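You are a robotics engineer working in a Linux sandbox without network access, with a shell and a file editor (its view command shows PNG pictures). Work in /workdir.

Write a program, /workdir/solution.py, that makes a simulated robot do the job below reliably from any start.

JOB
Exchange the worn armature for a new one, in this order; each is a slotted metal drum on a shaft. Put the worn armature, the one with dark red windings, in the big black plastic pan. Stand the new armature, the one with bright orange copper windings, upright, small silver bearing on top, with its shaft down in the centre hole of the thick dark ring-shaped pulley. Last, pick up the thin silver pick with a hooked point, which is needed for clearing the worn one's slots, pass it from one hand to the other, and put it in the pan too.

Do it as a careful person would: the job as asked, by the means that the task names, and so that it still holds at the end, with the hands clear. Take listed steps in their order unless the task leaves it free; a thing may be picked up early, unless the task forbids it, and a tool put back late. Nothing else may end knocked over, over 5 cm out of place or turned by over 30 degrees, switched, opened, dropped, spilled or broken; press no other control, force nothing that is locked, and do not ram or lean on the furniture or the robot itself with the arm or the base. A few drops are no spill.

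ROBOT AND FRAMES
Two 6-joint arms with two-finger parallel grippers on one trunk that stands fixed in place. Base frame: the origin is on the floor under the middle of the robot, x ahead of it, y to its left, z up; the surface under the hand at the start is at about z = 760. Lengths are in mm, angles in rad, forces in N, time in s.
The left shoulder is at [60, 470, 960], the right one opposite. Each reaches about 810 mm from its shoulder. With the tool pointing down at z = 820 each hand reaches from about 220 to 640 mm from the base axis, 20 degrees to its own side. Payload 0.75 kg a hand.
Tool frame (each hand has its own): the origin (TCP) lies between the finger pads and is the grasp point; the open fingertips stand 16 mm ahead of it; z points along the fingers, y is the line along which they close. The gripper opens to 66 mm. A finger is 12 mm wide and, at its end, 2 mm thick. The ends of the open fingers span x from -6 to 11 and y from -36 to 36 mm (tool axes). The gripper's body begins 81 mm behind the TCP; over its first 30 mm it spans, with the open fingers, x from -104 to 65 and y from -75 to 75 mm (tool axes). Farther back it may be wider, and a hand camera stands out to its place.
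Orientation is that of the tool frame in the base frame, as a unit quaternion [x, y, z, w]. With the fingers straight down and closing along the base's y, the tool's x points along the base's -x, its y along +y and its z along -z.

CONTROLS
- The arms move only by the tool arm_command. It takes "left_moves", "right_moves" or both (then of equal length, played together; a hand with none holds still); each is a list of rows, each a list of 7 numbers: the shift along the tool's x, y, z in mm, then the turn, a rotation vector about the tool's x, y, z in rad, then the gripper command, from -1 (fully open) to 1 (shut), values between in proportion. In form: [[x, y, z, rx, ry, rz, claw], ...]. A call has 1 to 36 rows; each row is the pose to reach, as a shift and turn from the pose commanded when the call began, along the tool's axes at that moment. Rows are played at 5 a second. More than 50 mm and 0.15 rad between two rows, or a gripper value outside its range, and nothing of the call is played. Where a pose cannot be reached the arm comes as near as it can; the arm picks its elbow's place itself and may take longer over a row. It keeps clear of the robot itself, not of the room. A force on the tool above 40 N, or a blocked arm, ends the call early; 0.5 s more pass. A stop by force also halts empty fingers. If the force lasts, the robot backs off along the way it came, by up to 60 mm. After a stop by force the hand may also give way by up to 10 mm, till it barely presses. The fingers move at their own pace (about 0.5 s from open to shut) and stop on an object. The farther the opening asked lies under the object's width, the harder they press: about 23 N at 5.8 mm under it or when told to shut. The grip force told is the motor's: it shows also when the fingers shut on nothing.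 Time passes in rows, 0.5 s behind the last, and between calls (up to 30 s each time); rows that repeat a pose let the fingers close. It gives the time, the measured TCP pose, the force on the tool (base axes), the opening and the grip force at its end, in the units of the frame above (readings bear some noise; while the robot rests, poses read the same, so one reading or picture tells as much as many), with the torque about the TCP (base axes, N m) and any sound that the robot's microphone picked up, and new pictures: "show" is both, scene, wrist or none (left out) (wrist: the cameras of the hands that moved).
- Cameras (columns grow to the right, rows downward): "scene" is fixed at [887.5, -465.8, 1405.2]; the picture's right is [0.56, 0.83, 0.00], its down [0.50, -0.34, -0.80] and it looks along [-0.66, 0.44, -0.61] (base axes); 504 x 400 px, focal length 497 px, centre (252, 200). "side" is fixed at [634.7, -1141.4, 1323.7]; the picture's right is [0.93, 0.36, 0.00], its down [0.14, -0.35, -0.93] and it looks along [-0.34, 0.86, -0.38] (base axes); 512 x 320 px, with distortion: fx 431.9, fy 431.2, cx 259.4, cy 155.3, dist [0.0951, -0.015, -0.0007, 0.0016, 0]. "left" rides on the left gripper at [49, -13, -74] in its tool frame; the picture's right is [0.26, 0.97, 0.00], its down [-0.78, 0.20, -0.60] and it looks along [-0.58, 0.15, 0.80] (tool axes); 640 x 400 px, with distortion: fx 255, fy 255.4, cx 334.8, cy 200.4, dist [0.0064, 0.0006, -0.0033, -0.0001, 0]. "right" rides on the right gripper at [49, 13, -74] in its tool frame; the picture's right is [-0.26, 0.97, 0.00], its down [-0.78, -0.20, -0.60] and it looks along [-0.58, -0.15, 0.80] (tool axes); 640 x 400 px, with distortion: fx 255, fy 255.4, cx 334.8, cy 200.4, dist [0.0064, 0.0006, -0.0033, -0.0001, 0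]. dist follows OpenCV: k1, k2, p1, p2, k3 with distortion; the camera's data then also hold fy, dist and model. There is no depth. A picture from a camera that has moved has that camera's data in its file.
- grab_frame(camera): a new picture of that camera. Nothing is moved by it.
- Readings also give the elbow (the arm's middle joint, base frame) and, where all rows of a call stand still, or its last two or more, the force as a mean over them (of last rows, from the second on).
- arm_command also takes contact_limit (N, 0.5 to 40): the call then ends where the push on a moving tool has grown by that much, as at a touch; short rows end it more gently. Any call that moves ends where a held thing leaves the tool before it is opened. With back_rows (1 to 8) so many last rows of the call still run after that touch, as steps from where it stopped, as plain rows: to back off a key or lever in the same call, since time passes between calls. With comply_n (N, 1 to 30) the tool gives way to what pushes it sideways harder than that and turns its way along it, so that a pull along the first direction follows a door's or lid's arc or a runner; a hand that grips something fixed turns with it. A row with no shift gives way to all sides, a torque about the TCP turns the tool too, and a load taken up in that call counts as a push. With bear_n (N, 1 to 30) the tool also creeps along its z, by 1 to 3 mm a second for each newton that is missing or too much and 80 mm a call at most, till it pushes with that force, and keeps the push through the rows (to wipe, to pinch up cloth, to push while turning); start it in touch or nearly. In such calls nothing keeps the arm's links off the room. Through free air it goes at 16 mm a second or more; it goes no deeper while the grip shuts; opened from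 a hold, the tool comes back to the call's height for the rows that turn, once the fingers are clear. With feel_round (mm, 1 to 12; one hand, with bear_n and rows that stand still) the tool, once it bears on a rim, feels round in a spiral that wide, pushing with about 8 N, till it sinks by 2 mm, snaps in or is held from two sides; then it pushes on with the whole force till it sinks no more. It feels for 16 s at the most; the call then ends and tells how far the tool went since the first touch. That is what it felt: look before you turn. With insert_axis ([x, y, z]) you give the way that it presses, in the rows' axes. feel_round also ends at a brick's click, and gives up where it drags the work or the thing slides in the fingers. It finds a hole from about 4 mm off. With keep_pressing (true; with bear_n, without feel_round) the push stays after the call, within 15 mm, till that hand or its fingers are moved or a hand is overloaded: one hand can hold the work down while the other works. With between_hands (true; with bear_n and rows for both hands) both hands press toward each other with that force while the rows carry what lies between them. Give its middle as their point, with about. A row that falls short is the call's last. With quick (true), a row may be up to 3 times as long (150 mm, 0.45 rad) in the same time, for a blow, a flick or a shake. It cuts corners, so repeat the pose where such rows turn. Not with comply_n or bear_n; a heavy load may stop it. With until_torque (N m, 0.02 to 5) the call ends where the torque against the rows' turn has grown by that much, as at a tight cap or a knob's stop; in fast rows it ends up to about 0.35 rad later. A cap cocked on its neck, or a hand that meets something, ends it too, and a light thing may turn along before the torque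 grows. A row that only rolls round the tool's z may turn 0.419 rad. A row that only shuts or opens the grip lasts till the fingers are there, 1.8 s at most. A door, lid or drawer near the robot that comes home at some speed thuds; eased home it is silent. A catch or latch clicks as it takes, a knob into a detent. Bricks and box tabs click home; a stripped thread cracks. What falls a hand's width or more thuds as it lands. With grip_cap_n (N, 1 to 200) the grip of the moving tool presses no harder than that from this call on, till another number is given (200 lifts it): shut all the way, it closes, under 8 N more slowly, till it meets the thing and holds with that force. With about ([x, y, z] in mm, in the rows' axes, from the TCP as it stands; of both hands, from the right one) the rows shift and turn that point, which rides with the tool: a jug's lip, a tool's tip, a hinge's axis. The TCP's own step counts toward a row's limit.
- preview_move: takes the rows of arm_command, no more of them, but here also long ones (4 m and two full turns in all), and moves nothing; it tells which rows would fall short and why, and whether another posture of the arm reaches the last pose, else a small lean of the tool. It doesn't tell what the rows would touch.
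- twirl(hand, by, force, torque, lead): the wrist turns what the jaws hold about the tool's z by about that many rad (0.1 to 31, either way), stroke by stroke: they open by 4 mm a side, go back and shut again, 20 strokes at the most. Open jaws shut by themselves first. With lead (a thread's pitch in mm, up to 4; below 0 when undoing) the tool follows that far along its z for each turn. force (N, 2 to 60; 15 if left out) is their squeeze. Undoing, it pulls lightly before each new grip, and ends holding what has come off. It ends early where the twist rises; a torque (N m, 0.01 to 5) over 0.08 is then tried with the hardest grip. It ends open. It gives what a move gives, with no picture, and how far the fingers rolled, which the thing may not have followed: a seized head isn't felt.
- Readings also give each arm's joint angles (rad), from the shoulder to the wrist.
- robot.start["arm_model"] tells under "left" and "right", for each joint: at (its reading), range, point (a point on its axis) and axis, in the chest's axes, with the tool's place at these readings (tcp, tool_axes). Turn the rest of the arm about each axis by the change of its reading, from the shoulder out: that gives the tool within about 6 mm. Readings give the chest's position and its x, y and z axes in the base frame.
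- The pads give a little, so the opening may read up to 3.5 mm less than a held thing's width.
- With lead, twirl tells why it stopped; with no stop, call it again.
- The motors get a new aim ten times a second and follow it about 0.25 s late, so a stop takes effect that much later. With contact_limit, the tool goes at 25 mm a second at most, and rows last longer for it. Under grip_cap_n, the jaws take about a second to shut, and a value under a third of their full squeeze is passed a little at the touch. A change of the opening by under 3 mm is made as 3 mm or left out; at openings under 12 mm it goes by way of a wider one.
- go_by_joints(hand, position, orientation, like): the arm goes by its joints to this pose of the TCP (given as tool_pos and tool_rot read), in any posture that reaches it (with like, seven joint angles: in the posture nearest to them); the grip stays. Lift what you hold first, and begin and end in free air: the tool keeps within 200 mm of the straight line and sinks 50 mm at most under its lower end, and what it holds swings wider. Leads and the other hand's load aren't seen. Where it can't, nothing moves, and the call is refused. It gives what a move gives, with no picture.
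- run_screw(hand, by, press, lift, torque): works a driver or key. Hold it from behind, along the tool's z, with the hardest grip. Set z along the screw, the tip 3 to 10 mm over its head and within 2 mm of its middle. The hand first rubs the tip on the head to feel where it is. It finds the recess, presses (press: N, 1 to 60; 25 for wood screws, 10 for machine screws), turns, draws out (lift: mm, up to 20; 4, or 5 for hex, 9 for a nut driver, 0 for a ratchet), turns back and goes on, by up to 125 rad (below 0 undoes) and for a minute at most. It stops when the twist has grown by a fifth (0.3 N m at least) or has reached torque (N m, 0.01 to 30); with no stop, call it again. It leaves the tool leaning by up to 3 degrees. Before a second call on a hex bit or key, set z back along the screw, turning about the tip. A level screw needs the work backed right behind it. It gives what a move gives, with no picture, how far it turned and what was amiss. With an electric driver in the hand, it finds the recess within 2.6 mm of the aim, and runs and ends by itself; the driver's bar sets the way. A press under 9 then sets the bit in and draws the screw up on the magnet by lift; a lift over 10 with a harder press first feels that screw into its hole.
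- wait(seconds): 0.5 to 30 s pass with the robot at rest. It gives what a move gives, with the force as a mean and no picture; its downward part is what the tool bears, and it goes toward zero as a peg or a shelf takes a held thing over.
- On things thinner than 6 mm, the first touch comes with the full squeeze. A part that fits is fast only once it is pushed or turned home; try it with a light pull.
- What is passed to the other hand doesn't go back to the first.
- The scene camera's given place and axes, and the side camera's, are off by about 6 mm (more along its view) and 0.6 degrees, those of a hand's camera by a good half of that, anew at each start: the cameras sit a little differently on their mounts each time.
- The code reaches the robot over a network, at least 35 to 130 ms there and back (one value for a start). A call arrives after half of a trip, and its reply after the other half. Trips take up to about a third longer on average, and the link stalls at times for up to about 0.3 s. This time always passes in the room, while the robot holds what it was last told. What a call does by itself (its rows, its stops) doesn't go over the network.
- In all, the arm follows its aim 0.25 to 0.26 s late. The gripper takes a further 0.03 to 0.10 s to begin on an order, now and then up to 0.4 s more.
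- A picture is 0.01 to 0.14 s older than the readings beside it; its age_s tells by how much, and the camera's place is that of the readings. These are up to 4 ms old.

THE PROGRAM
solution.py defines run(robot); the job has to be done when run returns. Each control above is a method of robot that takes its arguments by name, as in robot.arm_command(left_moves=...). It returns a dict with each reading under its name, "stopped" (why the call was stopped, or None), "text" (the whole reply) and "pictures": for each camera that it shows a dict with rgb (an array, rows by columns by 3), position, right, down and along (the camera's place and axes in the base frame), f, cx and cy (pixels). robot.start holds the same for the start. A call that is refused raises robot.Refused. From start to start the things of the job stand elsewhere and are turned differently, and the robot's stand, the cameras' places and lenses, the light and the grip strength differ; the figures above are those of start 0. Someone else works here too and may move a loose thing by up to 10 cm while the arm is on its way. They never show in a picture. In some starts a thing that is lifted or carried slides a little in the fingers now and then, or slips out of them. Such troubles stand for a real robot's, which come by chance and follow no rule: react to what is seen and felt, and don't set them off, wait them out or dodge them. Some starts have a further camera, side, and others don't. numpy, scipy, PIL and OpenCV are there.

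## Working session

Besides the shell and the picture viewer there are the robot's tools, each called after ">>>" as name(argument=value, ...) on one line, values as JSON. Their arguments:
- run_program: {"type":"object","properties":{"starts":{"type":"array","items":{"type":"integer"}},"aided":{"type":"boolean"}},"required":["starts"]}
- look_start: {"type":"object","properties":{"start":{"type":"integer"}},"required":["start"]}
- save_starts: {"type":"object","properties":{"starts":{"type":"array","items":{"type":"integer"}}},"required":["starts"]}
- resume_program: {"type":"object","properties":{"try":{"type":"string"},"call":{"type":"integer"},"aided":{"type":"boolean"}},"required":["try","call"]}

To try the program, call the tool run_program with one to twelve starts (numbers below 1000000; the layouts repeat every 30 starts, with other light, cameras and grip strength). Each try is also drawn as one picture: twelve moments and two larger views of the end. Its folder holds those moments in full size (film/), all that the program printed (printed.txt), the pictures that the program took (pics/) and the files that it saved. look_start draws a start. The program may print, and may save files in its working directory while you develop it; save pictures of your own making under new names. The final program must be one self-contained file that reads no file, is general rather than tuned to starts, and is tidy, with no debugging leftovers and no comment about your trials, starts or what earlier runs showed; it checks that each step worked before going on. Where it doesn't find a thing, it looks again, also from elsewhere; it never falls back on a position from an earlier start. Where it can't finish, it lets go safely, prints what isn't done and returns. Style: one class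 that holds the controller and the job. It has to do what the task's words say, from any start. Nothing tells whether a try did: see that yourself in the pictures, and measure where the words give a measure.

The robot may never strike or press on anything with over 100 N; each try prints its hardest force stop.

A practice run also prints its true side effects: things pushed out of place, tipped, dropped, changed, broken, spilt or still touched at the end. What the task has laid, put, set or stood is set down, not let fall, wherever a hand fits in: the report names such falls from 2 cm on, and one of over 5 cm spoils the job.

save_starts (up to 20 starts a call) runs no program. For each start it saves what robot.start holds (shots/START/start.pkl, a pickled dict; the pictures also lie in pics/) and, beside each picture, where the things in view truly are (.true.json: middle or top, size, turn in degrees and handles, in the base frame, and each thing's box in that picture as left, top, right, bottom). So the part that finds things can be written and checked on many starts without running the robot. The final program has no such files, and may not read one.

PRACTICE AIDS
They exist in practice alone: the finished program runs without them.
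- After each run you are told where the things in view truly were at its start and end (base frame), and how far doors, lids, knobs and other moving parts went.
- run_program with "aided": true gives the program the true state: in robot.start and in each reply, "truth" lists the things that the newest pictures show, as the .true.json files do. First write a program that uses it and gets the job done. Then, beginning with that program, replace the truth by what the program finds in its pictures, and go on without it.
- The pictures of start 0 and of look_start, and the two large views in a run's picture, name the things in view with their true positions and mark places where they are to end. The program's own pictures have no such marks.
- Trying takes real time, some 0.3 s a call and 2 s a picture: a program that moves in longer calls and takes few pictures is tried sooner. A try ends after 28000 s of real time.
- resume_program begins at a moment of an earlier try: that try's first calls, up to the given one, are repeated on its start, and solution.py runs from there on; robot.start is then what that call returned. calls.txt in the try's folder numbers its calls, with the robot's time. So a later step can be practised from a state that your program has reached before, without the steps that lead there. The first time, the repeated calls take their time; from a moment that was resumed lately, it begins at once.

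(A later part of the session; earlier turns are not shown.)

```bash
cd /workdir; ls; ls dev; wc -l dev/*.py; cat dev/ctl.py
```

```text
__pycache__
dev
pics
runs
shots
solution.py
start0
view
arm.py
base.py
build.sh
col.py
common.py
ctl.py
dbg.py
det.py
dig.py
e4.py
exp1.py
exp2.py
exp3.py
fing.py
fing2.py
fing3.py
fing4.py
fr.py
job.py
kin.py
old1
probe.py
sh.py
t1.py
t10.py
t11.py
t12.py
t13.py
t14.py
t15.py
t16.py
t17.py
t18.py
t19.py
t2.py
t20.py
t3.py
t4.py
t5.py
t6.py
t7.py
t8.py
t9.py
v0.py
views.pkl
vis.py
    41 dev/arm.py
    55 dev/base.py
    37 dev/col.py
    39 dev/common.py
   481 dev/ctl.py
    25 dev/dbg.py
   127 dev/det.py
    18 dev/dig.py
    37 dev/e4.py
    25 dev/exp1.py
    27 dev/exp2.py
    23 dev/exp3.py
    18 dev/fing.py
    38 dev/fing2.py
    23 dev/fing3.py
    49 dev/fing4.py
    17 dev/fr.py
   409 dev/job.py
    18 dev/kin.py
    83 dev/probe.py
    12 dev/sh.py
    22 dev/t1.py
    19 dev/t10.py
    13 dev/t11.py
    19 dev/t12.py
    17 dev/t13.py
     5 dev/t14.py
    12 dev/t15.py
    12 dev/t16.py
    16 dev/t17.py
    23 dev/t18.py
    13 dev/t19.py
    12 dev/t2.py
    51 dev/t20.py
    17 dev/t3.py
    16 dev/t4.py
    30 dev/t5.py
    16 dev/t6.py
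    43 dev/t7.py
    15 dev/t8.py
    30 dev/t9.py
    86 dev/v0.py
   232 dev/vis.py
  2321 total
from arm import *

LABELS = {'worn': 'worn armature', 'new': 'new armature', 'pulley': 'pulley', 'pan': 'pan', 'pick': 'pick'}
PAN_FLOOR = BENCH + 4.5
PULLEY_TOP = BENCH + 36
PINCH = np.array([3.0, 0.0, 14.0])
SOLIDS = {'worn': ((13, 0, 110), (38, 34, 80)), 'new': ((13, 0, 110), (38, 34, 73)), 'pulley': ((52, 0, 36),),
          'pick': ((62, -4, 4),)}
BODY = np.vstack([np.mgrid[-104:66:16.9, -75:76:15, -111:-80:30].reshape(3, -1).T,
                  np.mgrid[-60:61:30, -50:51:25, -231:-130:30].reshape(3, -1).T])
# The two places at which an armature can be pinched: a frame with z away from the drum, the width there, the length
# to the other end, the most that the fingers can slant across the axis, and the tilt at which it rests on that other end.
NECK = SimpleNamespace(frame=(np.eye(3), UP * 87), width=26, length=87, slant=1.35, rest=LYING[0])
STUB = SimpleNamespace(frame=(rot(SIDEWAYS * np.pi), UP * 11), width=9, length=99, slant=1.75, rest=np.pi - LYING[2])


def compose(a, b):
    return a[0] @ b[0], a[0] @ b[1] + a[1]


def invert(a):
    return a[0].T, -a[0].T @ a[1]


def raised(pose, height):
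    return pose[0], pose[1] + UP * height


def backed(pose, distance):
    return pose[0], pose[1] - pose[0][:, 2] * distance


def leaning(yaw, pitch=0.0, roll=0.0):
    """Tool orientation whose fingers lean from straight down by pitch towards yaw, and sideways by roll."""
    return rot(UP * yaw) @ rot([0, -pitch, 0]) @ rot([roll, 0, 0]) @ DOWN


def heading(v):
    return np.arctan2(v[1], v[0])


def tilt_of(R):
    return np.arccos(np.clip(R[2, 2], -1, 1))


def pitch_of(axis):
    """How far the fingers lean against an axis, given in the tool frame, that points back at the hand."""
    return np.arctan2(-axis[0], -axis[2])


def cheapest(options):
    """The cheapest (cost, choice) pair; the choice is None if none is possible."""
    cost, choice = min(options, key=lambda option: option[0], default=(np.inf, None))
    return cost, choice if cost < np.inf else None


def pivoted(pose, angle):
    """A pose in the tool frame, turned about the line that joins the fingertips."""
    R = rot(SIDEWAYS * angle)
    return compose((R, PINCH - R @ PINCH), pose)


def displaced(a, b):
    """Whether two poses of a thing differ by more than a second look could explain."""
    return np.linalg.norm(a[1] - b[1]) > 18 or np.linalg.norm(rotvec(a[0].T @ b[0])) > 0.35


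def pinch(end, spin, pitch, depth=0.0):
    """Tool pose, in an armature's frame, that pinches one of its ends."""
    R = leaning(spin, pitch)
    return compose(end.frame, (R, R @ (UP * depth - PINCH)))


def squared(pose):
    """A round thing's pose in the hand, spun about its own axis so that its y is the closing line."""
    z = pose[0][:, 2]
    x = unit(np.cross(SIDEWAYS, z))
    return np.c_[x, np.cross(z, x), z], pose[1]


def laid(R, p):
    """A lying armature's pose, spun about its own axis so that its y is level."""
    return rot(UP * heading(R[:, 2])) @ rot(SIDEWAYS * tilt_of(R)), p


def outline(name, pose):
    """Points on the surface of a thing."""
    points = np.linspace([-63, 0, 0], [26, 0, 0], 8) if name == 'pick' else points_of(MODELS[name])[::4]
    return points @ pose[0].T + pose[1]


class Exchange:
    """Controller and job."""

    def __init__(self, robot):
        self.robot, self.reply = robot, robot.start
        self.arms = self.left, self.right = self.new_arm('left', 0), self.new_arm('right', 6)
        self.slots = {'worn': 12, 'new': 14, 'pulley': 16}
        self.state = np.zeros(18)
        self.doubt = np.diag(np.r_[JOINT_ERROR, JOINT_ERROR, np.full(6, 500.0)] ** 2)
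        self.things, self.marks, self.passed = {}, {}, False

    def new_arm(self, name, slot):
        model = self.reply['arm_model'][name]
        points = np.array([*model['point'], model['tcp']])[1::2] @ self.reply['chest axes'] + self.reply['chest position']
        arm = SimpleNamespace(name=name, slot=slice(slot, slot + 6), shoulder=points[0], side=np.sign(points[0, 1]),
                              links=np.linalg.norm(np.diff(points, axis=0), axis=1), gap=66.0, mount=None, held=None)
        arm.aim = self.reading(arm)
        return arm

    # Readings

    def reading(self, arm):
        return (Rotation.from_quat(self.reply[arm.name + '_tool_rot']).as_matrix(),
                np.array(self.reply[arm.name + '_tool_pos'], float))

    def joints(self, arm):
        return inverse(arm, *self.reading(arm)) + self.state[arm.slot]

    def pose(self, arm):
        return forward(arm, self.joints(arm))[:2]

    def opening(self, arm):
        return self.reply[arm.name + '_finger_gap']

    def holding(self, arm):
        """Whether the fingers still have their thing; if not, it is expected on the bench below."""
        if arm.held and self.opening(arm) < (1.5 if arm.held == 'pick' else 5):
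            self.things[arm.held] = np.eye(3), np.r_[self.pose(arm)[1][:2], BENCH]
            arm.held = None
        return bool(arm.held)

    # Motion

    def play(self, arm, steps):
        """Send (pose, opening) steps as rows; False if the robot ended them early."""
        for first in range(0, len(steps), 36):
            rows, chunk = [], steps[first:first + 36]
            for pose, gap in chunk:
                R, p = compose(invert(arm.aim), pose)
                rows.append([*map(float, p), *map(float, rotvec(R)), float(1 - gap / 33)])
            self.reply = self.robot.arm_command(**{arm.name + '_moves': rows})
            arm.aim, arm.gap = chunk[-1]
            if self.reply['stopped'] or 'out of reach' in self.reply['text']:
                for halted in self.arms if self.reply['stopped'] else [arm]:
                    halted.aim = self.reading(halted)
                return False
        return True

    def follow(self, arm, postures, gap):
        """Aim at a series of joint postures, in rows that are short enough for the robot."""
        aims = [arm.aim]
        for q in postures:
            (R0, p0), (R, p) = aims[-1], forward(arm, q - self.state[arm.slot])[:2]
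            turn = rotvec(R0.T @ R)
            parts = int(max(np.linalg.norm(p - p0) / 48, np.linalg.norm(turn) / 0.145)) + 1
            aims += [(R0 @ rot(turn * k / parts), p0 + (p - p0) * k / parts) for k in range(1, parts + 1)]
        return self.play(arm, [(aim, gap) for aim in aims[1:] + aims[-1:]])

    @staticmethod
    def path(arm, start, goal, shares):
        """Poses along a straight line, turned as the joints would turn them."""
        a, b = inverse(arm, *start), inverse(arm, *goal)
        return [(forward(arm, a + (b - a) * s)[0], start[1] + (goal[1] - start[1]) * s) for s in shares]

    def move(self, arm, *goals, speed=28.0, gap=None):
        """Go through poses, aiming ahead of each joint by what its friction holds back."""
        here, q, postures = self.pose(arm), self.joints(arm), []
        lag = inverse(arm, *arm.aim) + self.state[arm.slot] - q
        for goal in goals:
            turn = np.abs(inverse(arm, *goal) - q).max()
            count = int(1.5 * max(np.linalg.norm(goal[1] - here[1]), 220 * turn) / speed) + 1
            for pose in self.path(arm, here, goal, 0.5 - 0.5 * np.cos(np.pi * np.arange(1, count + 1) / count)):
                change, (back, ahead) = inverse(arm, *pose, JOINT_LOW[2]) - q, friction(arm, q)
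                lag = np.clip(lag, np.where(change > 3e-4, ahead, back - 0.015), np.where(change < -3e-4, back, ahead + 0.015))
                q = q + change
                postures.append(q + lag)
            here = goal
        return self.follow(arm, postures, arm.gap if gap is None else gap)

    def settle(self, arm, goal, speed=14.0):
        """Go to a pose and correct until the readings agree with it."""
        for _ in range(4):
            if not self.move(arm, goal, speed=speed) or np.linalg.norm(self.pose(arm)[1] - goal[1]) < 2:
                return

    def ease(self, arm):
        """Stop pressing, without moving."""
        q = self.joints(arm)
        self.follow(arm, [q + friction(arm, q).mean(axis=0)], arm.gap)

    def grip(self, arm, *gaps):
        return self.play(arm, [(arm.aim, gap) for gap in gaps])

    def touch_down(self, arm, goal, press, gap=None):
        """Lower onto a surface that should stop the hand at goal, until the arm gives way by about press."""
        self.settle(arm, raised(goal, 8))
        target = raised(goal, -press)
        for _ in range(4):
            if not self.move(arm, target, speed=5, gap=gap) or self.pose(arm)[1][2] - target[1][2] > 0.6 * press + 0.5:
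                return
            target = raised(target, min(self.pose(arm)[1][2] - target[1][2], 0) - 0.8 * press)

    def travel(self, arm, goal, level=935.0, gap=None):
        """Go over the things on the bench: up, across and down."""
        for speed in (28, 16):
            here = self.pose(arm)
            rise, drop = level - here[1][2], level - goal[1][2]
            route = [raised(here, rise)] * int(rise > 8) + [raised(goal, drop)] * int(drop > 8)
            if self.move(arm, *route, goal, speed=speed, gap=gap) or (arm.held and not self.holding(arm)):
                return

    def carry(self, arm, goal):
        """Take the held thing to a pose on the lowest level that clears what is in between; False if it is lost."""
        for speed in (18, 12):
            ends = self.pose(arm), goal
            lowest = [outline(arm.held, compose(pose, arm.grasp))[:, 2].min() - BENCH for pose in ends]
            for level in (40, 62, 85, 115, 145):
                start, end = (raised(pose, max(level - low, 0)) for pose, low in zip(ends, lowest))
                route = self.path(arm, start, end, np.linspace(0.1, 1, 10))
                if min(self.clearance(outline(arm.held, compose(pose, arm.grasp))) for pose in route) > 20:
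                    break
            if self.move(arm, start, end, goal, speed=speed) or not self.holding(arm):
                break
        return self.holding(arm)

    def let_go(self, arm, gap):
        """Open the fingers gently and draw them straight back."""
        if arm.held:
            self.things[arm.held], arm.held = compose(self.pose(arm), arm.grasp), None
        self.ease(arm)
        self.grip(arm, min(self.opening(arm) + 3, gap), gap, gap)
        self.move(arm, backed(self.pose(arm), 60), speed=16)

    def park(self, arm):
        R, p = self.pose(arm)
        if arm.side * p[1] < 410 or p[2] < 940:
            self.travel(arm, (leaning(0), np.array([320, 450 * arm.side, 1000.0])))

    # Planning

    @staticmethod
    def strain(arm, pose):
        """A cost for the posture that reaches a pose; infinite if there is none."""
        q = inverse(arm, *pose)
        if (q < JOINT_LOW).any() or (q > JOINT_HIGH).any():
            return np.inf
        margin = np.minimum(q - JOINT_LOW, JOINT_HIGH - q)
        return 0.05 * (q[3] ** 2 + 0.5 * q[5] ** 2) + np.square(np.maximum(0.35 - margin, 0)).sum() * 3

    def clearance(self, points, ignore=()):
        """The least distance from points to the things on the bench."""
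        least = np.inf
        for name, (R, p) in self.things.items():
            if name in ignore:
                continue
            x, y, z = ((points - p) @ R).T
            if name == 'pan':
                outside = np.c_[np.abs(x) - 75, np.abs(y) - 45]
                wall = np.linalg.norm(np.maximum(outside, 0), axis=1) - 20 - np.clip(z, 0, 58) / 5
                least = min(least, np.maximum(np.abs(wall) - 4, z - 58).min())
            for radius, low, high in SOLIDS.get(name, ()):
                least = min(least, np.max([np.hypot(x, y) - radius, low - z, z - high], axis=0).min())
        return least

    def hand_cost(self, arm, pose, gap, ignore=()):
        """A cost for putting a hand at a pose, by its posture, the room around it and the tools behind the pulley."""
        cost = self.strain(arm, pose)
        if cost == np.inf:
            return cost
        R, p = pose
        body = BODY @ R.T + p
        jaws = np.vstack([np.linspace(part[:4], 1.6 * part[4:] - 0.6 * part[:4], 9).reshape(-1, 3) for part, _ in fingers(gap)])
        behind = np.maximum(self.things['pulley'][1][0] + 85 - body[:, 0], body[:, 2] - BENCH - 120).min()
        room = min(self.clearance(body), self.clearance(jaws @ R.T + p, ignore) + 4, body[:, 2].min() - BENCH - 5)
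        return cost + (np.inf if room < 3 else (max(22 - min(room, behind), 0) / 15) ** 2)

    def middle(self, name):
        R, p = self.things[name]
        return p + R[:, 2] * {'pick': 0, 'pulley': 30}.get(name, 55)

    def in_pan(self, points, margin=0.0):
        R, p = self.things['pan']
        return bool((np.abs((points - p) @ R) < [105 + margin, 75 + margin, 64]).all())

    def bench_places(self):
        """Places on the bare part of the bench."""
        places = level_grid([280, -360], [self.things['pulley'][1][0] - 20, 360], 40, BENCH).reshape(-1, 3)
        return [place for place in places if 'pan' not in self.things or not self.in_pan(place, 40)]

    # Seeing

    def calibrate_camera(self, arm):
        """Measure where the hand camera sits, from the fingers against the bare bench."""
        best = -1.0
        for x, y, yaw, pitch in ((310, 560, 0.5, 0), (300, 640, 0.9, 0), (280, 480, 1.2, -0.2), (380, 560, 0.5, 0.7)):
            self.travel(arm, (leaning(arm.side * yaw, pitch), np.array([x, arm.side * y, 960.0])), gap=66)
            cam, (R, p) = self.picture(arm.name), self.reading(arm)
            cam.R, cam.p = cam.R @ R, (cam.p - p) @ R
            found = mount_error(cam, self.opening(arm))
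            if found.support > best:
                best, arm.mount = found.support, compose(invert((found.R, found.p)), (cam.R.T, cam.p))
            if best > 0.88:
                return

    def picture(self, source):
        return camera(self.robot.grab_frame(camera=source)['pictures'][source])

    def own_view(self, arm):
        """A picture from a hand's camera, placed in its tool frame, with its fingers masked."""
        cam = self.picture(arm.name)
        cam.R, cam.p = arm.mount[0].T, arm.mount[1]
        blank(cam, fingers(self.opening(arm), (FINGER, FINGER_ROOT)), np.eye(3), np.zeros(3))
        return cam

    def view(self, arm):
        """A picture from a hand's camera, placed by the calibrated arm, with its fingers and load masked."""
        cam = self.own_view(arm)
        if arm.held in ARMATURES:
            blank(cam, MODELS[arm.held], *arm.grasp, 8)
        return self.placed(arm, cam)

    def placed(self, arm, cam):
        R, cam.p = compose(self.pose(arm), arm.mount)
        cam.R = R.T
        return cam

    def learn(self, arm, name, found):
        """Kalman step on the joint errors and the place of a thing that stands upright on the bench."""
        k, middle = self.slots[name], points_of(MODELS[name]).mean(axis=0)
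        centre, (_, p, axes, points) = found.R @ middle + found.p, forward(arm, self.joints(arm))
        H = np.zeros((5, len(self.state)))
        H[:3, arm.slot], H[3:, arm.slot], H[:2, k:k + 2] = np.cross(axes, centre - points).T, axes.T[:2], -np.eye(2)
        miss = np.r_[centre - [*self.state[k:k + 2], BENCH + middle[2]], np.cross(UP, found.R[:, 2])[:2]]
        sight = centre - compose(self.pose(arm), arm.mount)[1]
        noise = np.linalg.inv(found.info + np.diag([1e-3] * 3 + [10] * 3))[:5, :5] + np.diag([0.8] * 3 + [0.012] * 2) ** 2
        noise[:3, :3] += np.outer(sight, sight) * (0.012 ** 2) + np.eye(3) * (sight @ sight) * 0.003 ** 2
        self.doubt[arm.slot, arm.slot] += np.diag(JOINT_ERROR / 25) ** 2
        for shifted in (1.0, 100.0):
            self.doubt[k:k + 2, k:k + 2] += np.eye(2) * shifted ** 2
            spread = self.doubt @ H.T
            weight = np.linalg.inv(H @ spread + noise)
            if miss @ weight @ miss < 22:
                self.state -= spread @ weight @ miss
                self.doubt -= spread @ weight @ spread.T
                return True
        return False

    def on_support(self, name, place):
        """Whether an armature at this place may be standing on the pulley or in the pan."""
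        over_pulley = 'pulley' in self.things and np.linalg.norm((place - self.things['pulley'][1])[:2]) < 60
        return name in ARMATURES and (over_pulley or ('pan' in self.things and self.in_pan(place)))

    def spot(self, arm, name, cam=None):
        """Find a resting thing in a hand camera's picture and note where it is."""
        cam = cam or self.view(arm)
        if name == 'pick':
            return self.spot_pick(cam, 0.5)
        spread, found = (20, 20, 12, 0.1, 0.1, 0.15), None
        if name in self.things:
            found = refine(cam, name, [self.things[name]], 36, spread)
        for floor in (BENCH, PULLEY_TOP) if name in ARMATURES else (BENCH,):
            if found is None or found.worth < 0.8:
                found = max(filter(None, [found, find(cam, name, spread, floor)]), key=lambda f: f.worth, default=None)
        if found is None or found.worth < 0.62:
            return False
        upright = tilt_of(found.R) < 0.35
        if name in self.slots and upright and not self.on_support(name, found.p) and self.learn(arm, name, found):
            self.placed(arm, cam)
            self.things[name] = np.eye(3), np.r_[self.state[self.slots[name]:][:2], BENCH]
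        elif name == 'pan':
            self.things[name] = rot(UP * heading(found.R[:, 0])), np.r_[found.p[:2], BENCH]
        elif upright or name == 'pulley':
            middle = points_of(MODELS[name]).mean(axis=0)
            self.things[name] = np.eye(3), found.p + found.R @ middle - middle
        else:
            self.things[name] = laid(found.R, found.p)
        return True

    def spot_pick(self, cam, needed):
        """Find the pick on the bare part of the bench and note where it is."""
        for name in MODELS.keys() & self.things.keys():
            blank(cam, MODELS[name], *self.things[name])
        searches = [(needed, lambda: find_pick(cam, (215, -520), (self.things['pulley'][1][0] + 35, 520)))]
        if 'pick' in self.things:
            last = self.things['pick']
            searches.insert(0, (needed, lambda: find_pick(cam, last[1][:2] - 40, last[1][:2] + 40)))
            if np.linalg.norm(last[1] - cam.p) < 200:
                searches = [(0.33, lambda: follow_pick(cam, last))]
        for least, search in searches:
            score, pose = search()
            if score > least:
                self.things['pick'] = pose
                return True
        return False

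    def overview(self, *names):
        """Rough places of things from the fixed cameras."""
        for name in names:
            self.things.pop(name, None)
        for source in ('scene', 'side'):
            missing = [name for name in names if name not in self.things]
            if missing and source in self.robot.start['pictures']:
                cam = self.picture(source)
                for name in missing:
                    if name == 'pick':
                        self.spot_pick(cam, 0.42)
                    elif (found := find(cam, name, FIXED_SPREAD)) and found.worth > 0.68:
                        self.things[name] = found.R, found.p
                        if source == 'scene':
                            self.marks[name] = found.R, found.p

    def shifted(self, name):
        """Whether the scene camera shows a thing away from where it showed it last."""
        cam, mark = self.picture('scene'), self.marks.get(name)
        if mark and (still := fit(cam, MODELS[name], *mark, (1, 1, 0.5, 0.002, 0.002, 0.01), (2, 1.5))).support > 0.5:
            return False
        found = find(cam, name, FIXED_SPREAD)
        if not found or found.worth < 0.68:
            return False
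        self.marks[name] = found.R, found.p
        moved = np.linalg.norm(found.p - (mark or self.things[name])[1]) > (8 if mark else 25)
        if moved:
            self.things[name] = self.marks[name]
        return moved

    def look_at(self, arm, place, distance, yaw=0.0):
        """Bring a place into the clear part of a hand camera's picture; with a load, that is off to one side."""
        loaded, turns, options = arm.held in ARMATURES, np.arange(-0.9, 1, 0.3), []
        if loaded:
            aims = [(turn ** 2, rot(UP * turn) @ self.pose(arm)[0], side) for turn in turns for side in (-0.72, 0.72)]
        else:
            aims = [(pitch ** 2 + turn ** 2, leaning(0.6 * heading(place - arm.shoulder) + yaw + turn, pitch), 0)
                    for turn in turns for pitch in np.arange(-0.3, 0.95, 0.1)]
        for cost, R, side in aims:
            pose = R, place - R @ (arm.mount[1] + arm.mount[0] @ unit([side, -0.45, 1]) * distance)
            pose = raised(pose, max((950 if loaded else 925) - pose[1][2], 0))
            options.append((cost + self.strain(arm, pose), pose))
        _, pose = cheapest(options)
        if pose and loaded:
            self.carry(arm, pose)
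        elif pose:
            self.travel(arm, pose, gap=None if arm.held else 60)
        return self.view(arm)

    def look_again(self, arm, name, yaw=0.0):
        """The picture in which a thing was found near where it was, or None."""
        if name in self.things:
            cam = self.look_at(arm, self.middle(name), {'pan': 350, 'pick': 235}.get(name, 250), yaw)
            if self.spot(arm, name, cam):
                return cam
        return None

    def locate(self, arm, name):
        """Look at a thing where it was, else where the fixed cameras see it, else all along the bench."""
        self.park(self.left if arm is self.right else self.right)
        if cam := self.look_again(arm, name):
            return cam
        last = self.things.get(name)
        self.overview(name)
        if last:
            self.things.setdefault(name, last)
        if cam := self.look_again(arm, name, 0.6) or self.look_again(arm, name, -0.6):
            return cam
        self.things.pop(name, None)
        for x, y in ((330, 150), (330, -50), (360, -220), (450, 0), (450, 200), (360, 380), (340, 560)):
            cam = self.look_at(arm, np.array([x, y * arm.side, BENCH + 20]), 340)
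            if self.spot(arm, name, cam):
                return self.look_again(arm, name) or cam
        raise RuntimeError(f'the {LABELS[name]} was not found')

    def survey(self, arm, name):
        """Look at the pulley and an armature from two sides, which also calibrates the arm."""
        self.park(self.left if arm is self.right else self.right)
        for yaw in (-0.6, 0.6):
            seen = [thing for thing in ('pulley', name) if thing in self.things]
            if seen:
                cam = self.look_at(arm, np.mean([self.middle(thing) for thing in seen], axis=0), 300, yaw)
                for thing in ('pulley', name):
                    self.spot(arm, thing, cam)
        self.locate(arm, 'pulley')
```

```bash
cd /workdir; cat dev/job.py
```

```text
    def approach(self, arm, name, hold, stages, gap):
        """Close in on a hold, looking again at each stage; False if the thing is no longer where it was."""
        self.travel(arm, backed(compose(self.things[name], hold), stages[0]), gap=gap)
        for distance in (*stages[1:], None):
            before = self.things[name]
            if not self.spot(arm, name) or displaced(before, self.things[name]):
                self.move(arm, backed(self.pose(arm), 30))
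                return False
            if distance is not None:
                self.settle(arm, backed(compose(self.things[name], hold), distance))
        return True

    # Armatures

    def plan_hold(self, arm, name):
        """Cost and choice of an end of the armature to pinch, with the tool's pose in the armature's frame."""
        thing, holds, options = self.things[name], [], []
        if tilt_of(thing[0]) < 0.35:
            for pitch in np.arange(-0.1, 0.85, 0.1):
                later = min(self.plan_seat(arm, invert(pinch(NECK, 0, pitch)), (0,))[0], 5) if name == 'new' else 0
                holds += [(later + (pitch - 0.15) ** 2, NECK, pinch(NECK, heading(thing[1] - arm.shoulder) + turn, pitch))
                          for turn in np.arange(-1.5, 1.6, 0.25)]
        else:
            for end, extra in ((NECK, 0), (STUB, 3 if name == 'new' else 0.3)):
                for spin, turn, pitch in product((0, np.pi), np.arange(-0.6, 0.61, 0.2), np.linspace(-end.slant, end.slant, 37)):
                    hold = pinch(end, spin + turn, pitch, 3.5 * abs(np.sin(pitch)))
                    lean = tilt_of(-thing[0] @ hold[0])
                    if lean < 1:
                        holds.append((extra + 3 * max(abs(pitch) + 0.3 - end.slant, 0) + 3 * turn ** 2 + 2 * lean ** 2, end, hold))
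        for cost, end, hold in holds:
            pose = compose(thing, hold)
            options.append((cost + self.hand_cost(arm, pose, 44, [name]) + self.hand_cost(arm, backed(pose, 75), 44), (end, hold)))
        return cheapest(options)

    def measure_held(self, arm):
        """Update how the armature hangs in the hand; False if it has left the fingers."""
        cam, model, spread = self.own_view(arm), MODELS[arm.held], (3, 1.5, 3, 0.03, 0.1, 0.03)
        best = fit(cam, model, *arm.grasp, spread)
        if best.support < 0.46:
            pitch, plumb = pitch_of(compose(arm.grasp, arm.end.frame)[0][:, 2]), pitch_of(self.pose(arm)[0][2])
            for angle in np.arange(min(pitch, plumb) - 0.2, max(pitch, plumb) + 0.2, 0.07):
                R = rot(SIDEWAYS * (angle + np.pi))
                for across, down in ((0, 0), (-4, 0), (4, 0), (0, 6), (0, 12), (0, 19)):
                    guess = compose((R, PINCH + R @ [across, 0, -down]), invert(arm.end.frame))
                    found = fit(cam, model, *guess, spread, (5, 3, 2, 2, 1.5))
                    best = found if found.support > best.support + 0.02 else best
        if best.support > 0.34:
            R, p = compose((best.R, best.p), arm.end.frame)
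            arm.grasp = compose(squared((swing(UP, R[:, 2] * [1, 0.5, 1]), p)), invert(arm.end.frame))
        else:
            self.reply = self.robot.wait(seconds=0.5)
        return self.holding(arm)

    def take_armature(self, arm, name):
        """Pick up an armature, standing or lying, so that it hangs from the fingers."""
        _, plan = self.plan_hold(arm, name)
        if plan is None:
            raise RuntimeError(f'the {LABELS[name]} lies where the hand cannot take it')
        end, hold = plan
        if not self.approach(arm, name, hold, (80, 35, 0), 44):
            return False
        self.settle(arm, compose(self.things[name], hold))
        self.grip(arm, end.width + 10, end.width + 4, end.width, 0, 0)
        if abs(self.opening(arm) - end.width) > 6:
            self.let_go(arm, 50)
            return False
        lifted = np.r_[self.middle(name)[:2], outline(name, self.things[name])[:, 2].min() + end.length + 30]
        arm.held, arm.end, arm.grasp = name, end, compose(invert(self.pose(arm)), self.things.pop(name))
        R = self.pose(arm)[0]
        self.move(arm, (R, lifted - R @ PINCH), speed=10)
        pitch, plumb = pitch_of(compose(arm.grasp, end.frame)[0][:, 2]), pitch_of(self.pose(arm)[0][2])
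        arm.grasp = pivoted(arm.grasp, np.clip(pitch, plumb - 0.45, plumb + 0.45) - pitch)
        return self.holding(arm) and self.measure_held(arm)

    def bring_over(self, arm, name, plan, height):
        """Carry the held thing over its planned place, following the pan or pulley if that has been moved."""
        for _ in range(3):
            _, poses = plan()
            if not poses or not self.carry(arm, raised(poses[0], height)):
                return None
            if not self.shifted(name):
                break
            self.locate(arm, name)
            if not self.holding(arm):
                return None
        if arm.held in ARMATURES and not self.measure_held(arm):
            return None
        _, poses = plan()
        return poses if poses and self.carry(arm, raised(poses[0], height)) else None

    def plan_laying(self, arm, places, tilt, later=lambda pose: 0):
        """Cost and tool poses that set the hanging armature down and tip it over; last, the armature's own pose."""
        tilts, options, here = np.linspace(0.28, tilt, 5), [], self.pose(arm)
        points = outline(arm.held, invert(arm.end.frame))
        heights = np.array([-(points @ rot(SIDEWAYS * t)[2]).min() for t in tilts])
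        runs = cumulative_trapezoid(heights, tilts, initial=0)
        runs += (arm.end.length - 55) * np.sin(tilt) - runs[-1]
        hang = squared(compose(arm.grasp, arm.end.frame))
        for place, yaw, side in product(places, np.arange(24) * np.pi / 12, (1, -1)):
            frame = rot(UP * yaw)
            ends = [(frame @ rot(SIDEWAYS * side * tilts[k]), place + frame[:, 0] * side * runs[k] + UP * heights[k]) for k in (0, -1)]
            R = ends[0][0] @ hang[0].T
            if -R[:, 2] @ ends[1][0][:, 2] < np.cos(arm.end.slant):
                continue
            poses = [(R, place + frame[:, 0] * side * run + UP * height - R @ hang[1]) for run, height in zip(runs, heights)]
            cost = self.strain(arm, raised(poses[0], 80)) + 0.3 * tilt_of(-R) ** 2
            cost += np.linalg.norm(rotvec(here[0].T @ R)) / 5 + np.linalg.norm((poses[0][1] - here[1])[:2]) / 250
            options.append((cost, poses, [compose(end, invert(arm.end.frame)) for end in ends]))
        best = np.inf, None
        for cost, poses, (first, last) in sorted(options, key=lambda option: option[0]):
            if cost >= best[0]:
                break
            room = min(self.clearance(outline(arm.held, pose)) for pose in (first, last))
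            cost += (max(16 - room, 0) / 5) ** 2 + self.hand_cost(arm, poses[0], 26) + self.hand_cost(arm, poses[-1], 44)
            if room > 0 and cost < best[0]:
                best = cheapest([best, (cost + later(laid(*last)), [*poses, laid(*last)])])
        return best

    def lay_armature(self, arm, plan):
        *poses, resting_pose = plan
        self.touch_down(arm, poses[0], 7)
        if self.holding(arm):
            self.move(arm, *poses[1:-1], raised(poses[-1], -3), speed=10)
            arm.grasp = compose(invert(poses[-1]), resting_pose)
            self.let_go(arm, 44)

    def put_aside(self, arm):
        """Lay what a hand holds on the bench, so that it is easy to take again."""
        def retake(pose):
            holds = [compose(pose, pinch(NECK, spin, pitch)) for spin, pitch in ((0, 1.15), (np.pi, -1.15))]
            return min(self.hand_cost(arm, hold, 44) + self.strain(arm, backed(hold, 75)) for hold in holds)

        if arm.held == 'pick':
            _, plan = self.plan_pick_place(arm, [place for place in self.bench_places() if place[1] > -50])
        else:
            _, plan = self.plan_laying(arm, self.bench_places(), np.pi / 2 if arm.end is STUB else NECK.rest, retake)
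        if plan is None:
            drop = outline(arm.held, compose(self.pose(arm), arm.grasp))[:, 2].min() - BENCH
            self.touch_down(arm, raised(self.pose(arm), -drop), 5)
            self.let_go(arm, 44)
        elif self.carry(arm, raised(plan[0], 30)):
            (self.lay_pick if arm.held == 'pick' else self.lay_armature)(arm, plan)

    def worn_binned(self):
        self.locate(self.right, 'pan')
        self.locate(self.right, 'worn')
        return self.in_pan(self.middle('worn'))

    def bin_worn(self):
        def plan():
            R, p = self.things['pan']
            return self.plan_laying(arm, [np.r_[p[:2] + R[:2, 0] * x, PAN_FLOOR] for x in (-45, -30, 30, 45)], arm.end.rest)

        arm = self.right
        if self.take_armature(arm, 'worn') and (poses := self.bring_over(arm, 'pan', plan, 82)):
            self.lay_armature(arm, poses)

    def plan_seat(self, arm, grasp, slants=(0, -0.1, 0.1, -0.2, 0.2)):
        """Cost and tool pose that put the new armature's shaft in the pulley's hole."""
        place, options = self.things['pulley'][1] + UP * 20, []
        for slant, turn in product(slants, np.arange(-1.2, 1.3, 0.15)):
            R = rot(UP * (heading(place - arm.shoulder) + turn)) @ rot(SIDEWAYS * slant)
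            tool = compose((R, place - R[:, 2] * 17), invert(squared(grasp)))
            options.append((self.hand_cost(arm, tool, 44) + self.strain(arm, raised(tool, 60)) + 30 * slant ** 2, [tool]))
        return cheapest(options)

    def rehang(self, arm):
        """Tip the hand until the armature, swinging in the pinch, sits at an angle that suits the pulley."""
        least, wanted = cheapest([(self.plan_seat(arm, invert(pinch(NECK, 0, pitch)), (0,))[0] + (pitch - 0.15) ** 2, pitch)
                                  for pitch in np.arange(-0.1, 0.85, 0.1)])
        for beyond in (0.3, 0.45, 0.6):
            if wanted is None or self.plan_seat(arm, arm.grasp)[0] < least + 1:
                break
            pitch = wanted + beyond * np.sign(wanted - pitch_of(arm.grasp[0][:, 2]))
            R, p = self.pose(arm)
            turned_to = [leaning(heading(p - arm.shoulder) + turn, pitch) for turn in np.arange(-0.9, 1, 0.3)]
            _, pose = cheapest([(self.hand_cost(arm, pose, 26), pose) for pose in ((Q, p + (R - Q) @ PINCH) for Q in turned_to)])
            if pose is None:
                break
            self.move(arm, pose, speed=14)
            if not (self.holding(arm) and self.measure_held(arm)):
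                return False
        return True

    def lower_into_pulley(self, arm, R):
        """Lower the shaft into the hole; False, with the armature lifted again, if it meets something on the way."""
        def goal():
            return R, self.things['pulley'][1] + UP * 20 - R @ (arm.grasp[1] + 17 * arm.grasp[0][:, 2])

        self.settle(arm, raised(goal(), 48))
        if not (self.holding(arm) and self.measure_held(arm)):
            return False
        self.settle(arm, raised(goal(), 44))
        self.move(arm, raised(goal(), 17), speed=6)
        if self.pose(arm)[1][2] > goal()[1][2] + 26:
            self.move(arm, raised(goal(), 58), speed=12)
            return False
        self.touch_down(arm, goal(), 8)
        return self.holding(arm)

    def new_seated(self):
        cam = self.locate(self.left, 'new')
        R, p = self.things['new']
        if tilt_of(R) > 0.2 or p[2] > BENCH + 20:
            return False
        blank(cam, MODELS['new'], R, p, 0)
        around = (render(cam, MODELS['pulley'], R, p) > 0) & (cam.free > 0)
        return around.any() and np.maximum(cam.looks['black'], cam.looks['plate'])[around].mean() > 0.55

    def seat_new(self):
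        arm = min(self.arms, key=lambda arm: self.plan_hold(arm, 'new')[0] + 2 * (arm is self.right))
        if arm is self.right:
            self.locate(arm, 'new')
        if not (self.take_armature(arm, 'new') and arm.end is NECK and self.rehang(arm)):
            return
        for _ in range(3):
            poses = self.bring_over(arm, 'pulley', lambda: self.plan_seat(arm, arm.grasp), 58)
            if poses and self.lower_into_pulley(arm, poses[0][0]):
                self.let_go(arm, 44)
            if not (poses and self.holding(arm)):
                return
            self.locate(arm, 'pulley')
            if not self.holding(arm):
                return

    # The pick

    def plan_pinch(self, arm):
        """Cost and tool pose, in the pick's frame, that take one end of its handle and leave the other free."""
        tips, options = np.vstack([part[:4] for part, _ in fingers(9)]) - [3, 0, 16], []
        for (yaw, along), pitch, roll in product(((0, 14), (np.pi, -14)), np.arange(-0.6, 0.65, 0.1), np.arange(-0.42, 0.43, 0.07)):
            R = leaning(yaw, pitch, roll)
            hold = R, [along, 0, 0] + R @ [-3, 0, (-3.5 - (tips @ R[2]).min()) / R[2, 2] - 16]
            pose = compose(self.things['pick'], hold)
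            cost = self.hand_cost(arm, pose, 22, ['pick']) + self.hand_cost(arm, backed(pose, 70), 22)
            options.append((cost + 2 * pitch ** 2 + 8 * roll ** 2, hold))
        return cheapest(options)

    def take_pick(self, arm):
        _, hold = self.plan_pinch(arm)
        if hold is None:
            raise RuntimeError('the pick lies where the hand cannot take it')
        if not self.approach(arm, 'pick', hold, (80, 25), 26):
            return False
        self.touch_down(arm, compose(self.things['pick'], hold), 3, 17)
        self.ease(arm)
        self.grip(arm, 9, 0, 0)
        if not 3 < self.opening(arm) < 10:
            self.let_go(arm, 26)
            return False
        arm.held, arm.grasp = 'pick', invert(hold)
        del self.things['pick']
        self.move(arm, backed(self.pose(arm), 50), speed=14)
        return self.holding(arm)

    def offered(self, giver):
        """Frame, in the giver's tool frame, of the free part of the pick's handle."""
        R, p = giver.grasp
        along = R[:, 0] * np.sign(R[0, 0])
        across = np.cross(along, SIDEWAYS)
        return np.c_[along, np.cross(across, along), across], p + along * max(14, 21 - (p - PINCH) @ along)

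    def plan_meeting(self, giver, taker):
        """Cost and choice of the giver's pose, with the pick level, and the taker's pose in the offered frame."""
        options = []
        for x, y, z, lean in product((305, 270), (-60, 0, 60), (900, 930, 960, 990), (1.0, 1.15, 1.3)):
            place, Q = (leaning(0, 0, -lean), np.array([x, y, z], float)), leaning(0, 0, 1.85 - lean)
            give, take = compose(place, invert(self.offered(giver))), (Q, place[1] - Q @ [3, 0, 7])
            cost = self.hand_cost(giver, give, 8) + self.hand_cost(taker, take, 30) + self.strain(taker, backed(take, 70))
            options.append((cost + (z - 900) / 200 + (305 - x) / 70 + (lean - 1.15) ** 2, (give, compose(invert(place), take))))
        return cheapest(options)

    def measure_offered(self, giver, taker):
        """Update how the pick sits in the giver's fingers from the taker's picture."""
        cam, (R, p) = self.view(taker), self.pose(giver)
        cam.R, cam.p = cam.R @ R, (cam.p - p) @ R
        blank(cam, fingers(self.opening(giver)), np.eye(3), np.zeros(3), 4)
        fits = []
        for angle, along, deep in product(np.arange(-0.4, 0.41, 0.1), range(-16, 17, 4), (-3, 0, 3)):
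            Q, q = pivoted(giver.grasp, angle)
            fits.append(fit(cam, PICK, Q, q + Q[:, 0] * along + UP * deep, (4, 1.5, 3, 0.02, 0.08, 0.03), (4, 2, 1.5)))
        best = max(fits, key=lambda found: (found.support - 0.3) * len(found.found))
        if best.support > 0.42 and len(best.found) > 40:
            giver.grasp = best.R, best.p

    def pass_pick(self, giver, taker):
        def take():
            return compose(compose(self.pose(giver), self.offered(giver)), hold)

        _, plan = self.plan_meeting(giver, taker)
        if plan is None:
            return False
        give, hold = plan
        self.travel(giver, give, 930)
        if self.holding(giver):
            self.travel(taker, backed(take(), 70), 1000, gap=30)
        if self.holding(giver):
            self.settle(taker, backed(take(), 30))
            self.measure_offered(giver, taker)
            self.settle(taker, backed(take(), 22))
            self.settle(taker, take())
            self.grip(taker, 18, 9, 0, 0)
            self.passed = 1.5 < self.opening(taker) < 10
            if self.passed:
                taker.held, taker.grasp = 'pick', compose(invert(take()), compose(self.pose(giver), giver.grasp))
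                giver.held = None
            self.let_go(*((giver, 26) if self.passed else (taker, 30)))
        self.park(giver if self.passed else taker)
        return self.passed

    def plan_pick_place(self, arm, places):
        """Cost and tool pose that lay the pick level, with its middle on one of these places."""
        along = arm.grasp[0][:, 0] * np.sign(arm.grasp[0][0, 0])
        rod, here, options = outline('pick', arm.grasp), self.pose(arm), []
        for place, yaw in product(places, np.arange(-6, 7) * np.pi / 12):
            R = leaning(yaw, np.clip(np.arctan2(along[2], along[0]), -0.5, 0.5))
            lowest = (np.vstack([rod + UP * 3.5, FINGER[:2]]) @ R[2]).min()
            pose = R, np.r_[(place - R @ rod.mean(axis=0))[:2], place[2] - lowest]
            room = self.clearance(rod @ R.T + pose[1])
            if room > 4:
                cost = (max(25 - room, 0) / 12) ** 2 + np.linalg.norm((pose[1] - here[1])[:2]) / 400
                options.append((cost + self.hand_cost(arm, pose, 20), [pose]))
        return cheapest(options)

    def lay_pick(self, arm, plan):
        self.touch_down(arm, plan[0], 3)
        if self.holding(arm):
            self.let_go(arm, 18)

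    def pick_binned(self):
        if not self.passed or self.holding(self.right):
            return False
        R, p = self.things['pan']
        for place, yaw in ((self.middle('pick'), 0), (p, 0.7), (p, -0.7)):
            if self.in_pan(place, 60):
                cam = self.look_at(self.right, place, 260, yaw)
                blank(cam, MODELS['worn'], *self.things['worn'])
                score, pose = find_pick(cam, p[:2] - 100, p[:2] + 100, PAN_FLOOR + 3.5, 'black')
                if score > 0.4 and self.in_pan(pose[1]):
                    return True
        return False

    def bin_pick(self):
        def plan():
            R, p = self.things['pan']
            grid = level_grid([-75, -45], [75, 45], 15, PAN_FLOOR - BENCH).reshape(-1, 3)
            return self.plan_pick_place(self.right, grid @ R.T + p)

        arm = self.right if self.passed else self.left
        if not self.holding(arm):
            self.locate(arm, 'pick')
            if arm is self.left and self.plan_pinch(arm)[1] is None:
                self.locate(self.right, 'pick')
                self.take_pick(self.right)
                return
            if not self.take_pick(arm):
                return
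        if not self.passed:
            for _ in range(2):
                if self.pass_pick(self.left, self.right) or not self.holding(self.left):
                    break
        if self.holding(self.right) and (poses := self.bring_over(self.right, 'pan', plan, 85)):
            self.lay_pick(self.right, poses)

    # The job

    def achieve(self, done, attempt):
        """Try a step until a fresh look shows it done; a hand that is left holding something lays it down."""
        for _ in range(8):
            if done():
                return
            attempt()
            self.empty_hands()
        if not done():
            raise RuntimeError('it did not work in eight attempts')

    def empty_hands(self):
        for arm in self.arms:
            if self.holding(arm):
                self.put_aside(arm)

    def run(self):
        left_to_do = ['putting the worn armature in the pan', 'standing the new armature in the pulley',
                      'passing the pick from hand to hand and putting it in the pan']
        try:
            self.overview('worn', 'new', 'pulley', 'pan')
            for arm in self.arms:
                self.calibrate_camera(arm)
            self.survey(self.right, 'worn')
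            self.overview('pick')
            self.achieve(self.worn_binned, self.bin_worn)
            del left_to_do[0]
            self.survey(self.left, 'new')
            self.achieve(self.new_seated, self.seat_new)
            del left_to_do[0]
            self.achieve(self.pick_binned, self.bin_pick)
            left_to_do = ['making sure that both armatures are still in their places']
            self.achieve(self.worn_binned, self.bin_worn)
            self.achieve(self.new_seated, self.seat_new)
            print('Done.')
        except (RuntimeError, self.robot.Refused) as trouble:
            print(f'Stopped: {trouble}. Not done: {"; ".join(left_to_do)}.')
        try:
            self.empty_hands()
            for arm in self.arms:
                self.park(arm)
        except self.robot.Refused as trouble:
            print(f'The hands could not be cleared: {trouble}')
```

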